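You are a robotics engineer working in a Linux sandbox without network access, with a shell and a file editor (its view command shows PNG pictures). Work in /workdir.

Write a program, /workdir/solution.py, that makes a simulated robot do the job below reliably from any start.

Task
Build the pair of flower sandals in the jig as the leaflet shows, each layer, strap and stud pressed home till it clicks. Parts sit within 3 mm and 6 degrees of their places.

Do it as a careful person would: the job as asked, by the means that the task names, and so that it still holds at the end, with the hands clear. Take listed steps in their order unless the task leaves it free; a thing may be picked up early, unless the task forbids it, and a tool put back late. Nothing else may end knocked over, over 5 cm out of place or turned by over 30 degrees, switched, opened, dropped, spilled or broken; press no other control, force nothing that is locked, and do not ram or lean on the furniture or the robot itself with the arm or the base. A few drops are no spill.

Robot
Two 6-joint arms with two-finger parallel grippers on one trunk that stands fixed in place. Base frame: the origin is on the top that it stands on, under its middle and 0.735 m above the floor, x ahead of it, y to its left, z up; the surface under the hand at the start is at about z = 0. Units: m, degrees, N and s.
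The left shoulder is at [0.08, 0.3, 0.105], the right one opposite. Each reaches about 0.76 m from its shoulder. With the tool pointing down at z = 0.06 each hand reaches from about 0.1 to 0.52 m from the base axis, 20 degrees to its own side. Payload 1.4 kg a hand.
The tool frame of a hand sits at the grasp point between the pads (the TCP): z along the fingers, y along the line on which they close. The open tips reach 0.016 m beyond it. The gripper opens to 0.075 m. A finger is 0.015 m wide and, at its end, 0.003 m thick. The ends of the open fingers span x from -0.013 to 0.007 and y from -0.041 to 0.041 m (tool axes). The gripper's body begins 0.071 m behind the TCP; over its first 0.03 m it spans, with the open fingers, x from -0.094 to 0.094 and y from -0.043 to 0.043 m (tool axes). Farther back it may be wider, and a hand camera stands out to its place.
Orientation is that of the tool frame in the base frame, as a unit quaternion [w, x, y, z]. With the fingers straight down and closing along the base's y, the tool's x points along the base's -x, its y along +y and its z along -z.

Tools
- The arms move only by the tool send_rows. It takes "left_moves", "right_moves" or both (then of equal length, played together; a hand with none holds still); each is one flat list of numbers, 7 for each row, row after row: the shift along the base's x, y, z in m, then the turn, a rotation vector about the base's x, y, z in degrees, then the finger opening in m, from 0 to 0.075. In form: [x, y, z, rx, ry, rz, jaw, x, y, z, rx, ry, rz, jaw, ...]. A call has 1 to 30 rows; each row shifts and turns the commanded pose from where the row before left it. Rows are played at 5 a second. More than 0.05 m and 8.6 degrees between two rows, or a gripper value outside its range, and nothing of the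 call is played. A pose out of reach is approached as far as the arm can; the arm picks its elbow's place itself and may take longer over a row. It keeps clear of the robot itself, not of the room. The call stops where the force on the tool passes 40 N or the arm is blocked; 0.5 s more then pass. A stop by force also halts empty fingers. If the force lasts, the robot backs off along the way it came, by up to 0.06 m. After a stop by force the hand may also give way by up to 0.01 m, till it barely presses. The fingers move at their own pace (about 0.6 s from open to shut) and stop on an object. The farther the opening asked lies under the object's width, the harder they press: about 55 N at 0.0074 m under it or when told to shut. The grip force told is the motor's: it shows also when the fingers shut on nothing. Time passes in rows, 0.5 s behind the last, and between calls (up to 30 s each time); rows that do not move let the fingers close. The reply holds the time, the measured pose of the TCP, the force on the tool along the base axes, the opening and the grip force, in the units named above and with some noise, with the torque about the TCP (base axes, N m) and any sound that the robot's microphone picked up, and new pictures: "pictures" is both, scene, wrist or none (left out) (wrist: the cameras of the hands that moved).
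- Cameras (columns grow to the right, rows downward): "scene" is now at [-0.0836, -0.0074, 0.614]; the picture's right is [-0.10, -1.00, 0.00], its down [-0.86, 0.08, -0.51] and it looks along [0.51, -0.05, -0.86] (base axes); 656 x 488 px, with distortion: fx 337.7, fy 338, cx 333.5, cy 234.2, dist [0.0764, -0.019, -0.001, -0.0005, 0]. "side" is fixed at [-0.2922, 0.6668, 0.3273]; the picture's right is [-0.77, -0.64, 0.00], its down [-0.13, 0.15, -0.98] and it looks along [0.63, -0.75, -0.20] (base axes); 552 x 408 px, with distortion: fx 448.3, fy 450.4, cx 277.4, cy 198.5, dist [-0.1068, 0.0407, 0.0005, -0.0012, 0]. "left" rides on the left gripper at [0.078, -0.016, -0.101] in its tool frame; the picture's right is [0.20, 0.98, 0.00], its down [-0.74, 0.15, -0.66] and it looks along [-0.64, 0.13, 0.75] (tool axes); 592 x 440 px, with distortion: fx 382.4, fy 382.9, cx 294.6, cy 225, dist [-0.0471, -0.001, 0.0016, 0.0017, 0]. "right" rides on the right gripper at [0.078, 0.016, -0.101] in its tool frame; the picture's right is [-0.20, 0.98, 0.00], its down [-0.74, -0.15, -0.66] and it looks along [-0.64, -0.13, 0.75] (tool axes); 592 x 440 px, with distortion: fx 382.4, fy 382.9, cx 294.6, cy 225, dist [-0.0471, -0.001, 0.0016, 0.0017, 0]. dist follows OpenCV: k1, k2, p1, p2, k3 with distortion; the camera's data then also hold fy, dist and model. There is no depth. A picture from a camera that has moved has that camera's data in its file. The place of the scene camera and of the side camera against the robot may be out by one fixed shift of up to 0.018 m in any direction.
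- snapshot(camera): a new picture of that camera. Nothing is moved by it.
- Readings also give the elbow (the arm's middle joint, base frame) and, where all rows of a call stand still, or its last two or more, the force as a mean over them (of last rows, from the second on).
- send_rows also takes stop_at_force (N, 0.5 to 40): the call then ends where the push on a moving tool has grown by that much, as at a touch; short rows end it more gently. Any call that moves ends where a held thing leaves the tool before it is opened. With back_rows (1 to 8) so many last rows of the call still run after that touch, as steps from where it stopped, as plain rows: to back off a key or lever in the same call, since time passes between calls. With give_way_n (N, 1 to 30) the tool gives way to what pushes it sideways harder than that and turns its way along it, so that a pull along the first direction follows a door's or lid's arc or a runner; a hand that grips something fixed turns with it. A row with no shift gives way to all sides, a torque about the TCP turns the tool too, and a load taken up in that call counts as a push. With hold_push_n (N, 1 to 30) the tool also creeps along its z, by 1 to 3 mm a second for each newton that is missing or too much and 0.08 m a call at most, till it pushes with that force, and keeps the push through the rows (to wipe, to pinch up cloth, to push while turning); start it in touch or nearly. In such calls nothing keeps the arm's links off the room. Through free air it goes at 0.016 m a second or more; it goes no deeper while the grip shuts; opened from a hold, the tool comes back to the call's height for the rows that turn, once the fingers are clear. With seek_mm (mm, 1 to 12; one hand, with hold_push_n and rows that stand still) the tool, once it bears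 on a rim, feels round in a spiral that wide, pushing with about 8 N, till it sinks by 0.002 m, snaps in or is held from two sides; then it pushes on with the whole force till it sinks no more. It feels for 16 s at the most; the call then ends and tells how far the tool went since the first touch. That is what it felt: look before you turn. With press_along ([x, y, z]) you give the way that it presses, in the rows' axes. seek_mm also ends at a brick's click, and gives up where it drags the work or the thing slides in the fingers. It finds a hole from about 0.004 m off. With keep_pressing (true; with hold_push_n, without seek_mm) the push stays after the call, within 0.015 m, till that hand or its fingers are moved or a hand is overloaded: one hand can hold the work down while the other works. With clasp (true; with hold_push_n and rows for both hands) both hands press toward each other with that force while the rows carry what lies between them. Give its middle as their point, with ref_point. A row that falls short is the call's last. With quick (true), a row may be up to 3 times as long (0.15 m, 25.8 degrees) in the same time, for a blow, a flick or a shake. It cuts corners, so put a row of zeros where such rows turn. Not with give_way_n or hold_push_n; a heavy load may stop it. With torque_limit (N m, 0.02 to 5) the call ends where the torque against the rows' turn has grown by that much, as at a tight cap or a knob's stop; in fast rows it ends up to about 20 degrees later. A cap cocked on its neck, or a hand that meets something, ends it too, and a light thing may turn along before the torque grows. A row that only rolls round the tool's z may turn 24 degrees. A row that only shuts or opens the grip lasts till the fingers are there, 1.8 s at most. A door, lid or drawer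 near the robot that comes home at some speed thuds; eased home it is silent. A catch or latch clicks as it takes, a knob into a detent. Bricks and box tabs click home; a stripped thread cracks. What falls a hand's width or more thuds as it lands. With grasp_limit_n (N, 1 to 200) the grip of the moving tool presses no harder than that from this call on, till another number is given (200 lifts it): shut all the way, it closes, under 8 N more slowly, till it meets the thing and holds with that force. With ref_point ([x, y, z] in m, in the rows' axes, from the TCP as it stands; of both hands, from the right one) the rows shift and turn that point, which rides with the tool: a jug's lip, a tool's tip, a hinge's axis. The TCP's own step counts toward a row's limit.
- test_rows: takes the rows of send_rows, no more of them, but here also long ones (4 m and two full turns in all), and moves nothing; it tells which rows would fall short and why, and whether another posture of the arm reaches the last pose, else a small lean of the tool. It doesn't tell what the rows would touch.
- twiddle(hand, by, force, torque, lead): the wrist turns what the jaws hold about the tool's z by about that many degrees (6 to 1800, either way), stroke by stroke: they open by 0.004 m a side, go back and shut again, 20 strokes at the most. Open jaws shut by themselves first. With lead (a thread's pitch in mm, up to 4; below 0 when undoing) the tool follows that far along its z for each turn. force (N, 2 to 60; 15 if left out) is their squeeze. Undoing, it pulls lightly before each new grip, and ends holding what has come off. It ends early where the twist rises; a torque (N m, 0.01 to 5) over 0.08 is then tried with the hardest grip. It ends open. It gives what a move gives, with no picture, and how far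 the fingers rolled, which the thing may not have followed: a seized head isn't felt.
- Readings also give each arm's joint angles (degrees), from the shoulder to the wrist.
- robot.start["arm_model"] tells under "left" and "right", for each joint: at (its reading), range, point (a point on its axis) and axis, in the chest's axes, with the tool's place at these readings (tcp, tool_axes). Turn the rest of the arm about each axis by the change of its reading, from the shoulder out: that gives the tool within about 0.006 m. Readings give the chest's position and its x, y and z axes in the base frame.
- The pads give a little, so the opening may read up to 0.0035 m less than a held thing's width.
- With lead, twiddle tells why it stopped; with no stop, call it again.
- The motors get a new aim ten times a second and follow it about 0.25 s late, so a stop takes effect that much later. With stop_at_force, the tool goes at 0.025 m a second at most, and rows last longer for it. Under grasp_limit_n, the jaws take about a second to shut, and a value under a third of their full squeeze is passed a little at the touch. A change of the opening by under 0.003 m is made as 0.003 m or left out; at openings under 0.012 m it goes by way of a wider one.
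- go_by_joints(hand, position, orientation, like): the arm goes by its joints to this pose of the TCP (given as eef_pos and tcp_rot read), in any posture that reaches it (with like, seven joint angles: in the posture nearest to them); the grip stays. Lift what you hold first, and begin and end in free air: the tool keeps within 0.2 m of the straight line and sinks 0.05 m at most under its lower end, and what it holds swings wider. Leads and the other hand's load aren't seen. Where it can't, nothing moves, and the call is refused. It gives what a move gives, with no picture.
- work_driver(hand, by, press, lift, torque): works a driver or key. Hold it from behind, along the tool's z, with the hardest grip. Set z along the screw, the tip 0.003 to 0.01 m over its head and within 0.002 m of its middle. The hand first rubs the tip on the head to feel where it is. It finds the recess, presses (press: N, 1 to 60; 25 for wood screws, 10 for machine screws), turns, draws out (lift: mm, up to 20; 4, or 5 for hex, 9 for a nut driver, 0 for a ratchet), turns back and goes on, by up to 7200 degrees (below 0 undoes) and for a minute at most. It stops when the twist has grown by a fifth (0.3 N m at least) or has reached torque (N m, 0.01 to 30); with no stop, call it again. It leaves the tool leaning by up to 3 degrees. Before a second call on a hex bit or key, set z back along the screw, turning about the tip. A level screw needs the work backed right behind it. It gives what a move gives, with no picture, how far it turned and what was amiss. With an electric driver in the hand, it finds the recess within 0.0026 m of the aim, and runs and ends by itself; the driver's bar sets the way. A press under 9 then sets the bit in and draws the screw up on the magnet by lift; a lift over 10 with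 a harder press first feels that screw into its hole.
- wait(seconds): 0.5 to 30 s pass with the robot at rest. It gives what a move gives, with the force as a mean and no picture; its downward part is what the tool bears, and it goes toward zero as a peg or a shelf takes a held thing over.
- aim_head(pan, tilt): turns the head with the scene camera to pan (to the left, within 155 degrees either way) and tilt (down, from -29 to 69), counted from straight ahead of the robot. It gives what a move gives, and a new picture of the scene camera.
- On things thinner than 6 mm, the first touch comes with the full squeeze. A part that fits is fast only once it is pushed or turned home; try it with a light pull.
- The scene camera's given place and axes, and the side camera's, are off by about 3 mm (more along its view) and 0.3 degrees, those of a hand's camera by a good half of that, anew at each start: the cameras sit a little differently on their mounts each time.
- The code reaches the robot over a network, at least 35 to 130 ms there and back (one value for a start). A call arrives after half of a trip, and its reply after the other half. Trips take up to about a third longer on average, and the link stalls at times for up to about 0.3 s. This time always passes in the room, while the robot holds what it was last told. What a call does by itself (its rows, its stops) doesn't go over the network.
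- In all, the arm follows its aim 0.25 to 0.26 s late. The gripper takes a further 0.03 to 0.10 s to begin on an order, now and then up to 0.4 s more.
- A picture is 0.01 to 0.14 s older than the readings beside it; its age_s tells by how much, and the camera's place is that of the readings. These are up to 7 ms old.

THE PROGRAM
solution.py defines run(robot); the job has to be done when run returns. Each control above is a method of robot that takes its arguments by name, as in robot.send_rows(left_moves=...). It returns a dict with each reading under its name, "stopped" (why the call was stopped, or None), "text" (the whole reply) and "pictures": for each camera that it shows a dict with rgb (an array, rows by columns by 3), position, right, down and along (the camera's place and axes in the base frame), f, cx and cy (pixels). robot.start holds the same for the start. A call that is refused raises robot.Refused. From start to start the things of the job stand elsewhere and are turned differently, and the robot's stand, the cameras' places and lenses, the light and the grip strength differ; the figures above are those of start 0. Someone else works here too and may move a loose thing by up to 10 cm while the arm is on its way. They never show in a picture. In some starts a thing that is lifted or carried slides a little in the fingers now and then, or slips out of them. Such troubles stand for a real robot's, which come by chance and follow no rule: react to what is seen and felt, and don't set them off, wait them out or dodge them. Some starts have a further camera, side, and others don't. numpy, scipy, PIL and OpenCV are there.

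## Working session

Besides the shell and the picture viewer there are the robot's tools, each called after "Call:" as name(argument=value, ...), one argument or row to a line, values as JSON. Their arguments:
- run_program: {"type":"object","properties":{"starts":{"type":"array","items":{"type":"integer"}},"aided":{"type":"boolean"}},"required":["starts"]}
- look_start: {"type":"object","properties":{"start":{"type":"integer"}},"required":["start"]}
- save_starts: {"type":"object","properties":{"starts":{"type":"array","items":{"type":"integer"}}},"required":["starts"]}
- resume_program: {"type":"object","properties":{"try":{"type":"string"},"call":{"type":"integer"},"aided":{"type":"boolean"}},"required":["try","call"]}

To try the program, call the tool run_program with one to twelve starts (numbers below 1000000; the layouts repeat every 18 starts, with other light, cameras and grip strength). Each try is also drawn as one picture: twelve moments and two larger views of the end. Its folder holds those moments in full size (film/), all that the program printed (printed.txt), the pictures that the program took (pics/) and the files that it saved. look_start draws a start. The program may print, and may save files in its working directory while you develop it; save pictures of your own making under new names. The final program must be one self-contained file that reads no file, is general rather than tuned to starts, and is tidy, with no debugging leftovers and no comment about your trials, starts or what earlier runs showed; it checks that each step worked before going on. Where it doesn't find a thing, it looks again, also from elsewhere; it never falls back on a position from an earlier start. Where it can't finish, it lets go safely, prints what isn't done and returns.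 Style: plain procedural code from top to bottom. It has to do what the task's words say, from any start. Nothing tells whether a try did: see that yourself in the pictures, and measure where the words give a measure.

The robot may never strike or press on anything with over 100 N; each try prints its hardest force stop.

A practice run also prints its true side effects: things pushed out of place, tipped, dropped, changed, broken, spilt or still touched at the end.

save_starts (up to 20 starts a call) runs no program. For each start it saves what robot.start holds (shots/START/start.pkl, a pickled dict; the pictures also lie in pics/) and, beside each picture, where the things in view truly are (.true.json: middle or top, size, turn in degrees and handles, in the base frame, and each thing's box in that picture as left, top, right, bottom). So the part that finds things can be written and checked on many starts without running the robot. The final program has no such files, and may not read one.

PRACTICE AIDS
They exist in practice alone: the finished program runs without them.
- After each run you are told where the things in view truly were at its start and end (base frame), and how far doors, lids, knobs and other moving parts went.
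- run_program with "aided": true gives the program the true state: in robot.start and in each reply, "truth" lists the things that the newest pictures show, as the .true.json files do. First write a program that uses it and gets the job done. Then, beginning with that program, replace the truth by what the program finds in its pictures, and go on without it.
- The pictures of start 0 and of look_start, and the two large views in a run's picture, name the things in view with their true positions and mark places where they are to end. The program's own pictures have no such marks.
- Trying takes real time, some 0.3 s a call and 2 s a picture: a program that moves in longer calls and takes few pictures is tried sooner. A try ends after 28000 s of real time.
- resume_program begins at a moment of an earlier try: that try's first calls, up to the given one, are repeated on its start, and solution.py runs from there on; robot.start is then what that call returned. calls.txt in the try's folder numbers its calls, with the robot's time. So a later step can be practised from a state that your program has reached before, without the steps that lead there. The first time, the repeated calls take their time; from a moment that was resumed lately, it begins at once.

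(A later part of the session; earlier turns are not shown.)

```bash
cd /workdir/dev && cat build.sh && wc -l src/*.py && ./build.sh && ls /workdir /workdir/dev && diff -r src src_027 | head -400
```

```text
#!/bin/bash
cd /workdir/dev; cat src/[a-f]_*.py > sol.py
if [ "$1" = final ]; then cp sol.py ../solution.py; else (cat sol.py; sed "s/^#OPTS/OPT.update($1)/" tail.py) > ../solution.py; fi
  383 src/a_base.py
  299 src/b_see.py
  200 src/c_move.py
  463 src/d_find.py
  221 src/e_plan.py
  429 src/f_do.py
 1995 total
/workdir:
dev
pics
runs
shots
solution.py
start0
view

/workdir/dev:
armfit.py
ba.pkl
ba.py
ba1.py
ba2.py
ba3.py
ba4.py
ba5.py
ba6.py
ba7.py
ba_1.pkl
ba_2.pkl
ba_3.pkl
ba_4.pkl
base.py
build.sh
dry.py
dryall.sh
e1.py
e10.py
e2.py
e3.py
e5.py
e6.py
e7.py
e8.py
e9.py
ed.py
final_024.py
fitfinger.py
jigs.pkl
jigs2.pkl
k0.py
kin.py
lab.py
lf.py
m1.py
m2.py
mem.py
mesh.py
mkresume.py
outline0.npy
outline1.npy
q1.py
q10.py
q11.py
q12.py
q2.py
q20.py
q3.py
q30.py
q31.py
q32.py
q33.py
q34.py
q35.py
q36.py
q4.py
q5.py
q6.py
q7.py
q8.py
q9.py
sol.py
src
src_016
src_019
src_023
src_027
t.py
t1.py
t10.py
t11.py
t12.py
t2.py
t3.py
t4.py
t5.py
t6.py
t7.py
t8.py
t9.py
tail.py
tr.sh
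util.py
vis0.py
x0.py
diff -r src/c_move.py src_027/c_move.py
167,168c167
<         carried_at = links(np.array(paths))[-1][..., 2, 3].mean(1) * bool(held)
<         best = np.argmin(short + 10 * (short > 6) + 0.01 * np.array(lengths) + 0.03 * carried_at)
---
>         best = np.argmin(short + 0.01 * np.array(lengths))
diff -r src/d_find.py src_027/d_find.py
177,181d176
< def overturned(kind):
<     """A sole upside down in its own place; its outline is then that of the other side's."""
<     return shift(z=KINDS[kind]['top']) @ turn('x', 180)
< 
< 
370,374d364
< def unclaimed(pose):
<     """Whether no known sole lies at this place."""
<     return all(norm(pose[:2, 3] - thing['pose'][:2, 3]) > 20 for thing in known() if thing['kind'] in SOLES)
< 
< 
376c366
<     """Sets of poses near a point that a part may have, level or any way up, each with the doubt in their lean."""
---
>     """Poses near a point that a part may have: at rest on something level, and any way up."""
379,383c369,371
<         edges = {z: ground_edges(views, z + KINDS[kind]['top'], 480) for z in (0, STAND, 22, 34)}
<         upright, mirrored = ([shift(z=z) @ pose for z in edges
<                               for _, pose in match_outline(edges[z], sole_outline(seeming), range(0, 360, 5), 6)
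<                               if norm(pose[:2, 3] - point[:2]) < 90] for seeming in (side, -side))
<         return (upright, 0.3), (upright, 8), ([pose @ overturned(kind) for pose in filter(unclaimed, mirrored)], 8)
---
>         poses = [shift(z=z) @ pose for z in (0, STAND, 22, 34) for _, pose in match_outline(
>             ground_edges(views, z + KINDS[kind]['top'], 480), sole_outline(side), range(0, 360, 5), 6)]
>         return [[pose for pose in poses if norm(pose[:2, 3] - point[:2]) < 90]] * 2
393c381
<     return (middle @ np.array(level) @ own, 0.3), (middle @ np.array(tumbled) @ own, 8)
---
>     return middle @ np.array(level) @ own, middle @ np.array(tumbled) @ own
411,413c399,401
<     points, maps = carry(thing['pose'], shape(thing['kind'], thing['side'])['edges'][:, 0]), chart()
<     depth = height_at(maps['tips'], points) - points[:, 2]
<     return np.mean(depth > 4) < 0.45 and np.mean(depth > -1.5) < 0.9 and above(maps['tight'], skin(thing)) < 6
---
>     points, maps = skin(thing), chart()
>     sunk = points[:, 2] + 4 < height_at(maps['tips'], points)
>     return sunk.mean() < 0.4 and above(maps['tight'], points) < 6
421c409
<     for poses, lean in fallen_guesses(part, views, point):
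---
>     for poses, lean in zip(fallen_guesses(part, views, point), (0.3, 8)):
437,443c425,426
<     """Look closely at what has a lost part's colour and its outline or size."""
<     if part['kind'] in SOLES:
<         leads = best_leads([(-guess['rating'], None, guess['pose'][:3, 3], 0) for side in SIDES.values()
<                             for guess in sole_guesses(views, part['kind'], side) if unclaimed(guess['pose'])])
<     else:
<         leads = blobs(views, part['kind'])
<     for _, point, _ in leads[:4]:
---
>     """Look closely at the patches that have a lost part's colour and size."""
>     for _, point, _ in blobs(views, part['kind'])[:4] if part['lost'] and part['kind'] not in SOLES else ():
449a433
>     sole = part['kind'] in SOLES
451c435
<         if part['lost'] and part['fallen'] and part['kind'] in SOLES:
---
>         if part['lost'] and sole and part['fallen']:
456c440
<             if views and (part['kind'] == 'flower' or not part['fallen']):
---
>             if views and (sole or part['kind'] == 'flower' or not part['fallen']):
458,459c442
<             if views and part['lost']:
<                 follow_leads(part, views)
---
>             follow_leads(part, views)
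diff -r src/e_plan.py src_027/e_plan.py
21,30d20
< def overturned_grasps(kind, side):
<     """For a sole that lies upside down. The steep ones at its heel let the wrist swing it over."""
<     sites = [(x, y, yaw, tilt) for x, y in ((-15, 3), (-40, 0.9)) for yaw in (0, 180) for tilt in (0, -25, 22)]
<     sites += [(-40, 0.9, 0, tilt) for tilt in (-42, -50)] + [(-40, 0.9, 180, tilt) for tilt in (32, 39)]
<     for (x, y, yaw, tilt), lifted in product(sites, (0, 2.5)):
<         z = (3 if kind == 'midsole' else 1.5) + 5.4 * abs(np.sin(np.radians(tilt))) + lifted
<         yield grasp(overturned(kind) @ shift(x, -y * side, z) @ turn('z', yaw), tilt, KINDS[kind]['width'] + (x < -15),
<                     lifted + abs(tilt - 10) / 40, 'move')
< 
< 
72c62
< def grasps(kind, side, upside_down):
---
> def grasps(kind, side):
74c64
<     return tuple(map(np.array, zip(*found, *overturned_grasps(kind, side) if upside_down and kind in SOLES else ())))
---
>     return tuple(map(np.array, zip(*found)))
124,127d113
<     if part['kind'] in SOLES and part['pose'][2, 2] < 0:
<         toe = SOLE_OUTLINE[:, 0].max()
<         ways += [(shift(toe, 0, 1.5) @ turn('y', lean) @ shift(-toe), np.eye(4)) for lean in (54, 62, 70)]
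<         ways.append((grounded(part, turn('x', 180), 0.8), grounded(part, turn('x', 180))))
140c126
<     points = carry(poses[:, 1], shape(part['kind'], part['side'])['skin'][::13])
---
>     points = carry(poses[:, 0], shape(part['kind'], part['side'])['skin'][::13])
151,152c137
<     approaches, grips, widths, prices, uses = grasps(part['kind'], part['side'], part['pose'][2, 2] < 0)
<     maps = chart(part)
---
>     maps, (approaches, grips, widths, prices, uses) = chart(part), grasps(part['kind'], part['side'])
diff -r src/f_do.py src_027/f_do.py
394,395c394
<             if part['lost']:
<                 follow_leads(part, views)
---
>             follow_leads(part, views)
```

```bash
cd /workdir/dev && cat src/a_base.py
```

```text
"""Build the pair of flower sandals in the jig, in the order of the leaflet.

The head camera finds the jig, and views of the jig calibrate both arms. The hand cameras find the
parts by fitting their known shapes to edges in the pictures. Each part is picked up, regrasped on
the table where it has to be turned, lined up with its seat by sight, pressed home and checked.

Lengths are in mm and angles in degrees. Poses are 4 x 4 matrices in the jig's frame: its origin is
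on the table under the jig's middle, and the toes point along x.
"""
from functools import lru_cache
from itertools import product

import cv2
import numpy as np
from numpy.linalg import inv, norm
from scipy.interpolate import CubicSpline
from scipy.spatial.transform import Rotation

SIDES = {'left': 1, 'right': -1}

# The leaflet's steps. on, seat: what carries the part, and its place there on the left sandal.
# entry: how far above its seat it begins to engage. turns: how many ways round it fits.
# width: the opening of the fingers on it. top: its height where it can be pressed.
KINDS = {
    'tread': dict(on='jig', seat=(0, 45.56, 14), entry=8, click=False, turns=1, width=50, top=7.6),
    'midsole': dict(on='tread', seat=(0, 0, 8), entry=6, click=True, turns=1, width=52.6, top=12.4),
    'cushion': dict(on='midsole', seat=(-48, 0.5, 6.8), entry=6, click=False, turns=24, width=23, top=13),
    'footbed': dict(on='midsole', seat=(0, 0, 13), entry=7, click=True, turns=1, width=52, top=7),
    'toe strap': dict(on='footbed', seat=(28, 0.28, 7), entry=6, click=True, turns=1, width=54, top=41.5),
    'instep strap': dict(on='footbed', seat=(-15, 2.88, 7), entry=6, click=True, turns=1, width=37.5, top=40),
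    'flower': dict(on='toe strap', seat=(0, 0, 29.7), entry=12, click=False, turns=5, width=29, top=5.6),
    'stud': dict(on='toe strap', seat=(0, 0, 36.2), entry=5.5, click=True, turns=24, width=13, top=12.2),
}
SOLES, ROUND = ('tread', 'midsole', 'footbed'), ('cushion', 'stud')
SQUEEZED = {'tread': 0.925, 'midsole': 0.68}  # about the share of its width that a soft part keeps in the grip

# Straps: outer and inner (half span, height), width along the foot, half the distance of the tabs.
STRAPS = {'toe strap': ((27.8, 28.6), (24.7, 25.5), 22.1, 26.2),
          'instep strap': ((19.5, 40.1), (16.35, 37), 20.1, 17.9)}
TAB, STAGGER, STAND = 6, 4, 12  # a tab's length, its lead along the foot, the height of a footbed's stand

SOLE_OUTLINE = np.array([
    (-75.0, 0.3), (-73.6, -7.8), (-69.0, -14.6), (-62.2, -19.4), (-54.6, -22.4), (-46.5, -24.2),
    (-38.3, -24.9), (-30.0, -24.3), (-21.9, -22.8), (-13.7, -21.5), (-5.5, -22.5), (2.3, -25.1),
    (9.9, -28.3), (17.7, -31.1), (25.8, -32.8), (34.1, -33.1), (42.3, -32.4), (50.5, -31.2),
    (58.5, -29.2), (66.0, -25.8), (72.2, -20.3), (75.4, -12.8), (75.9, -4.6), (73.9, 3.4),
    (69.3, 10.3), (63.3, 16.0), (56.8, 21.0), (49.8, 25.5), (42.5, 29.4), (34.8, 32.3),
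    (26.7, 33.8), (18.4, 33.4), (10.3, 32.1), (2.2, 30.2), (-5.9, 28.6), (-14.1, 27.5),
    (-22.4, 27.3), (-30.6, 27.3), (-38.9, 26.7), (-47.1, 25.5), (-55.1, 23.4), (-62.7, 20.2),
    (-69.4, 15.4), (-73.7, 8.4)])
JIG_SIZE, SANDAL_TOP = (94.8, 99.5, 14), 42
JIG_PINS = [(72.8, 60.2), (73.5, 18.3), (-72.1, 65.9), (-70.9, 25.2),
            (75.6, -20.4), (70.5, -62.5), (-72.1, -26.3), (-70.9, -67.0)]

# The bench round the jig, as boxes (x from, x to, y from, y to, height) to keep clear of.
FURNITURE = [(-500, 700, -700, -447, 900), (440, 700, -700, 900, 900), (-62, 40, 408, 480, 20),
             (-62, 95, 414, 480, 90), (150, 232, 380, 560, 20), (-300, 700, 525, 900, 155)]
LEAFLETS = [(240, -211, 211), (240, 363, 900)]  # x of the foot, y from, y to; they lean back 1 in 2
TABLE = (-320, 400, -450, 450)

# A finger's sections along the tool's z: z, x by the camera, x away from it, y inside, y outside at both.
FINGER = np.array([[-72, 7, -62, 4, 27, 22], [-57.3, 6.9, -60, 3.6, 26.5, 20], [-26.7, 7.4, -42.1, 1.8, 13.3, 8],
                   [-11.7, 6.9, -28.3, 0.8, 7.6, 4], [2.6, 6.8, -15.6, 0, 5.1, 2.5], [15.5, 6.6, -4.2, 0.2, 3, 2]])
TIP = np.array([1.5, 0, 15.5])
BACK = 35  # how far from a grasp the hand comes and goes in a straight line

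FOOT, SHOULDER, UPPER, FORE, WRIST, TOOL = (60, 300), (20, 105.2), 264, (-60, 245), 74, (44, 166.3)
JOINT_LOW, JOINT_HIGH = np.array([-140, -88, 2, -88, -88, -118]), np.array([140, 118, 175, 88, 88, 118])
PARKED = np.array([0., -25, 62, 70, 0, 0])

# An arm's errors: six joint offsets, two wrist sags, its foot's shift and lean, the tool's shift and lean.
ERROR_MEAN = np.array([0] * 6 + [0.55] * 2 + [0] * 10)
ERROR_SPREAD = np.array([1.2, 1.2, 1.2, 3, 3, 3, 0.2, 0.2, 15, 15, 4, 0.7, 0.7, 0.7, 0.7, 0.7, 0.2, 0.2])
PLAY = (0.6, 0.6, 0.6, 0.15, 0.15, 0.15)  # what no calibration foretells

S = {}  # what is known of the robot and the room
KEPT_FIELDS = []


class Trouble(Exception):
    """A step did not work out, and has to be planned afresh."""


# ---------------------------------------------------------------- poses

def unit(v):
    return v / np.maximum(norm(v, axis=-1, keepdims=True), 1e-12)


def shift(x=0., y=0., z=0.):
    offset = np.stack(np.broadcast_arrays(x, y, z), -1)
    pose = np.tile(np.eye(4), offset.shape[:-1] + (1, 1))
    pose[..., :3, 3] = offset
    return pose


def turn(axis, degrees):
    a = np.radians(degrees)
    i, j = {'x': (1, 2), 'y': (2, 0), 'z': (0, 1)}[axis]
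    pose = np.tile(np.eye(4), np.shape(a) + (1, 1))
    pose[..., i, i] = pose[..., j, j] = np.cos(a)
    pose[..., j, i], pose[..., i, j] = np.sin(a), -np.sin(a)
    return pose


def twist(x):
    """The pose of a shift and a rotation vector."""
    pose = shift(x[..., 0], x[..., 1], x[..., 2])
    rotation = Rotation.from_rotvec(np.radians(x[..., 3:]).reshape(-1, 3)).as_matrix()
    pose[..., :3, :3] = rotation.reshape(pose.shape[:-2] + (3, 3))
    return pose


def untwist(pose):
    vector = Rotation.from_matrix(pose[..., :3, :3].reshape(-1, 3, 3)).as_rotvec()
    return np.concatenate([pose[..., :3, 3], np.degrees(vector).reshape(pose.shape[:-2] + (3,))], -1)


def carry(pose, points):
    return points @ np.swapaxes(pose[..., :3, :3], -1, -2) + pose[..., None, :3, 3]


def offset(a, b):
    """The shift and the turn that take pose a to pose b, in the axes that both are given in."""
    return np.r_[b[:3, 3] - a[:3, 3], untwist(b @ inv(a))[3:]]


def origin(pose):
    return shift(*pose[:3, 3])


def slid(pose, towards):
    """The pose shifted and turned on the table's plane only, as near as it gets to another."""
    x, y, _, _, _, yaw = offset(pose, towards)
    return shift(x, y) @ origin(pose) @ turn('z', yaw) @ inv(origin(pose)) @ pose


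def spread(sigmas):
    return np.diag(np.square(sigmas))


def adjoint(pose):
    """Takes small twists from the pose's own frame to the frame that it is given in."""
    rotation = pose[:3, :3]
    lever = np.radians(np.cross(pose[:3, 3], rotation.T).T)
    return np.block([[rotation, lever], [np.zeros((3, 3)), rotation]])


def reframed(covariance, pose):
    return adjoint(pose) @ covariance @ adjoint(pose).T


DOWN = turn('y', 180)


# ---------------------------------------------------------------- the arms' kinematics

def links(q):
    """Shoulder, elbow, both wrist joints and the tool, seen from the arm's foot."""
    shoulder = turn('z', q[..., 0]) @ shift(SHOULDER[0], 0, SHOULDER[1]) @ turn('y', q[..., 1])
    elbow = shoulder @ shift(z=UPPER) @ turn('y', q[..., 2])
    wrist = elbow @ shift(FORE[0], 0, FORE[1]) @ turn('y', q[..., 3])
    palm = wrist @ shift(z=WRIST) @ turn('x', q[..., 4])
    return shoulder, elbow, wrist, palm, palm @ turn('z', q[..., 5]) @ shift(TOOL[0], 0, TOOL[1])


def angles(pose):
    """Joint angles for a tool pose seen from the arm's foot, and how far they are from their limits."""
    x, z = pose[..., :3, 0], pose[..., :3, 2]
    palm = pose[..., :3, 3] - TOOL[0] * x - TOOL[1] * z
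    pan = np.arctan2(palm[..., 1], palm[..., 0])
    c, s = np.cos(pan), np.sin(pan)
    pitch = np.arctan2(z[..., 0] * c + z[..., 1] * s, z[..., 2]) % (2 * np.pi)
    swing = np.arcsin(np.clip(z[..., 0] * s - z[..., 1] * c, -1, 1))
    unrolled = np.stack([np.cos(pitch) * c, np.cos(pitch) * s, -np.sin(pitch)], -1)
    roll = np.arctan2((x * np.cross(z, unrolled)).sum(-1), (x * unrolled).sum(-1))
    out = np.hypot(palm[..., 0], palm[..., 1]) - WRIST * np.sin(pitch) - SHOULDER[0]
    up = palm[..., 2] - WRIST * np.cos(pitch) - SHOULDER[1]
    length, kink = np.hypot(*FORE), np.arctan2(*FORE)
    bend = np.arccos(np.clip((out ** 2 + up ** 2 - UPPER ** 2 - length ** 2) / (2 * UPPER * length), -1, 1))
    lift = np.arctan2(out, up) - np.arctan2(length * np.sin(bend), UPPER + length * np.cos(bend))
    q = np.degrees(np.stack([pan, lift, bend - kink, pitch - lift - bend + kink, swing, roll], -1))
    return q, np.minimum(np.minimum(q - JOINT_LOW, JOINT_HIGH - q).min(-1), np.degrees(bend) - 12)


def foot(hand, errors=None):
    e = S['errors'][hand] if errors is None else errors
    nominal = S['base'] @ shift(FOOT[0], FOOT[1] * SIDES[hand])
    return nominal @ shift(e[..., 8], e[..., 9], e[..., 10]) @ turn('x', e[..., 11]) @ turn('y', e[..., 12])


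def joint_errors(q, e):
    pitch, swing = np.radians(q[..., 1:4].sum(-1)), np.radians(q[..., 4])
    sag = [e[..., 6] * np.sin(pitch) * (0.74 + 0.76 * np.cos(swing)), e[..., 7] * 0.76 * np.sin(swing) * np.cos(pitch)]
    return e[..., :6] + np.stack(sag, -1) @ np.eye(6)[3:5]


def tool_error(e):
    return shift(e[..., 13], e[..., 14], e[..., 15]) @ turn('x', e[..., 16]) @ turn('y', e[..., 17])


def tool_at(hand, q, errors=None):
    """Where the tool truly is when the joints read q."""
    e = S['errors'][hand] if errors is None else errors
    return foot(hand, e) @ links(q + joint_errors(q, e))[-1] @ tool_error(e)


def joints_for(hand, pose):
    """The joint readings at which the tool truly has this pose, and their margin."""
    e = S['errors'][hand]
    true, margin = angles(inv(foot(hand)) @ pose @ inv(tool_error(e)))
    q = true - joint_errors(true - e[:6], e)
    return q, np.minimum(margin + 3, np.minimum(q - JOINT_LOW, JOINT_HIGH - q).min(-1))


def joints(hand):
    w, x, y, z = S['now'][hand + '_tcp_rot']
    pose = shift(*np.multiply(S['now'][hand + '_eef_pos'], 1000) - (FOOT[0], FOOT[1] * SIDES[hand], 0))
    pose[:3, :3] = Rotation.from_quat([x, y, z, w]).as_matrix()
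    return angles(pose)[0]


def tool(hand):
    return tool_at(hand, joints(hand))


def gape(hand):
    return 1000 * S['now'][hand + '_grip_width']


def other(hand):
    return 'right' if hand == 'left' else 'left'


# ---------------------------------------------------------------- the shapes of things

def circle(radius, centre=(0, 0), count=32):
    a = np.arange(count) * 2 * np.pi / count
    return np.c_[np.cos(a), np.sin(a)] * radius + centre


def polygon(corners, counts):
    corners = np.array(corners, float)
    return np.vstack([np.linspace(a, b, n, endpoint=False)
                      for a, b, n in zip(corners, np.roll(corners, -1, 0), counts)])


def rectangle(centre, half_x, half_y, counts):
    return polygon([(-half_x, -half_y), (half_x, -half_y), (half_x, half_y), (-half_x, half_y)], counts * 2) + centre


def loop_normals(loop):
    along = unit(np.roll(loop, -1, 0) - np.roll(loop, 1, 0))
    return np.c_[along[:, 1], -along[:, 0]]


def sole_outline(side, grown=0.):
    count = len(SOLE_OUTLINE)
    spline = CubicSpline(np.arange(count + 1), np.vstack([SOLE_OUTLINE, SOLE_OUTLINE[:1]]), bc_type='periodic')
    loop = spline(np.arange(120) * count / 120)
    return ((loop + grown * loop_normals(loop)) * (1, side))[::side]


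def loft(rings, upright=1, hole=False, frame=np.eye(4)):
    """Samples of the edges of a body through (loop, z) rings: a point, its direction, both faces' normals."""
    a = carry(frame, np.array([np.c_[loop, np.full(len(loop), z)] for loop, z in rings]))
    b = np.roll(a, -1, 1)
    walls = unit(np.cross(b[:-1] + b[1:] - a[:-1] - a[1:], a[1:] + b[1:] - a[:-1] - b[:-1])) * (-1 if hole else 1)
    cap = np.broadcast_to(unit(np.cross(frame[:3, 0], frame[:3, 1])), a[:1].shape)
    faces = np.concatenate([-cap, walls, cap])
    edges = [np.stack([(a + b) / 2, unit(b - a), faces[:-1], faces[1:]], 2)]
    for s in (np.arange(upright) + 0.5) / upright:
        rise = a[1:] - a[:-1]
        edges.append(np.stack([a[:-1] + s * rise, unit(rise), np.roll(walls, 1, 1), walls], 2))
    return np.concatenate(edges).reshape(-1, 4, 3)


def prism(loop, low, high, **how):
    return loft([(loop, low), (loop, high)], **how)


def lathe(profile, centre=(0, 0), count=16, **how):
    return loft([(circle(radius, centre, count), z) for radius, z in profile], **how)


def solid(loops, low, high, frame=np.eye(4)):
    """A prism that hides things, as a mask with four cells to the mm."""
    corner = loops[0].min(0) - 0.5
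    mask = np.zeros((4 * (loops[0].max(0) - corner) + 3).astype(int)[::-1], np.uint8)
    cv2.fillPoly(mask, [np.round(64 * (loop - corner)).astype(np.int32) for loop in loops], 1, shift=4)
    return dict(mask=cv2.erode(mask, np.ones((3, 3))), frame=frame, low=np.r_[corner, low + 0.15],
                high=np.r_[corner + (np.array(mask.shape[::-1]) - 1) / 4, high - 0.15])


def jig_shape():
    half_x, half_y, top = JIG_SIZE
    plate = rectangle((0, 0), half_x, half_y, [20, 20])
    edges = [prism(plate, 0, top)]
    edges += [lathe([(4.5, top), (4.5, top + 5.6), (2, top + 9)], pin, 12) for pin in JIG_PINS]
    edges += [lathe([(4, top), (4, top + 1.5)], (85.3 * i, 90.3 * j), 12) for i in (1, -1) for j in (1, -1)]
    for side in SIDES.values():
        line = sole_outline(side, -0.67) + (0, KINDS['tread']['seat'][1] * side)
        printed = prism(line, top, top + 1)[:len(line)]
        printed[:, 2:] = 0
        edges.append(printed)
    return edges, solid([plate], 0, top)


def sole_shape(kind, side):
    top = KINDS[kind]['top']
    outline = sole_outline(side, {'tread': -0.35, 'midsole': 0, 'footbed': 0.15}[kind])
    edges, holes = [prism(outline, 0, top)], []
    if kind == 'tread':
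        edges += [lathe([(3, top), (2.9, 12.7)], peg, 12) for peg in ((47, 0), (-21, 1.4 * side))]
    if kind == 'midsole':
        holes = [circle(13.35, (-48, 0.6 * side))]
        edges += [prism(holes[0], 6.7, top, hole=True), lathe([(3, top), (2.9, 15.2)], (52, -0.6 * side), 12)]
    if kind == 'footbed':
        holes = [circle(13.1, (-48, 0.45 * side))]
        for strap, (_, _, _, half) in STRAPS.items():
            x, y, _ = KINDS[strap]['seat']
            holes += [rectangle((x - STAGGER * k, (y + half * k) * side), 8, 1.9, [6, 1]) for k in (1, -1)]
        edges += [prism(hole, 0, top, hole=True)[len(hole):2 * len(hole)] for hole in holes]
    return edges, solid([outline] + holes, 0, top)


def strap_shape(kind, side):
    """An arch over its two tabs, wound so that the inner tab is nearer to the toes."""
    outer, inner, width, half = STRAPS[kind]
    a = np.linspace(0, np.pi, 29)
    arc = np.c_[np.cos(a), np.sin(a)]
    arch = np.vstack([arc * outer, arc[::-1] * inner])
    lead, frame = STAGGER * side * (2 * np.r_[a, a[::-1]] / np.pi - 1), np.eye(4)[[2, 0, 1, 3]]
    edges = [prism(arch, lead - width / 2, lead + width / 2, upright=7, frame=frame)]
    for x, y in ((-STAGGER * side, half), (STAGGER * side, -half)):
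        tab = prism(rectangle((y, -TAB / 2), 1.25, TAB / 2, [1, 2]), x - 7.1, x + 7.1, upright=5, frame=frame)
        edges.append(tab[tab[:, 0, 2] < -0.1])
    if kind == 'toe strap':
        edges.append(lathe([(2.6, 31), (2.6, 40.4), (1.3, 41.6)], count=12, upright=4)[24:])
    frame[0, 0] = -0.87 * STAGGER / half * side
    return edges, solid([arch], 0.5 - width / 2, width / 2 - 0.5, frame)


def small_shape(kind):
    if kind == 'cushion':
        return [lathe([(12.3, 0), (12.3, 11.1), (10.4, 13)], count=40, upright=4)], solid([circle(12.3)], 0, 11.1)
    if kind == 'stud':
        dome = [(6.9 * np.cos(a), 6.5 + 5.7 * np.sin(a)) for a in np.linspace(0, 1.45, 7)]
        return [lathe([(6.9, 0)] + dome, count=32, upright=2)], solid([circle(6.9)], 0, 6.5)
    a = np.arange(60) * np.pi / 30
    b = (a + np.pi / 5) % (2 * np.pi / 5) - np.pi / 5
    radius = 9.36 * np.cos(b) + np.sqrt(6.5 ** 2 - (9.36 * np.sin(b)) ** 2)
    petals, hole, top = radius[:, None] * circle(1, count=60), circle(3.2, count=12), KINDS[kind]['top']
    return [prism(petals, 0, top), prism(hole, 0, top, hole=True)], solid([petals, hole], 0, top)


def finger_rings(side, opening, counts=(1, 1, 1, 1)):
    return [((polygon([(far, inside), (near, inside), (near, out_near), (far, out_far)], counts)
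              + (0, opening / 2))[::side] * (1, side), z) for z, near, far, inside, out_near, out_far in FINGER]


@lru_cache(None)
def shape(kind, side):
    """Edge samples (printed lines have no faces), what the thing hides, and points all over its skin."""
    if kind == 'finger':
        return dict(edges=loft(finger_rings(side, 75)[1:], upright=10)[4:], solid=None)
    edges, body = (jig_shape() if kind == 'jig' else sole_shape(kind, side) if kind in SOLES
                   else strap_shape(kind, side) if kind in STRAPS else small_shape(kind))
    edges = np.concatenate(edges)
    cells = np.argwhere(body['mask'][::12, ::12])[:, ::-1] * 3 + body['low'][:2]
    face = carry(body['frame'], np.c_[cells, np.full(len(cells), body['high'][2])])
    return dict(edges=edges, solid=body, face=face, skin=np.vstack([edges[:, 0], face]))


def skin(thing):
    return carry(thing['pose'], shape(thing['kind'], thing['side'])['skin'])


def grounded(part, pose, gap=0.):
    """The pose raised or lowered till the part is the gap above the table."""
    return shift(z=gap - skin(dict(part, pose=pose))[:, 2].min()) @ pose
```

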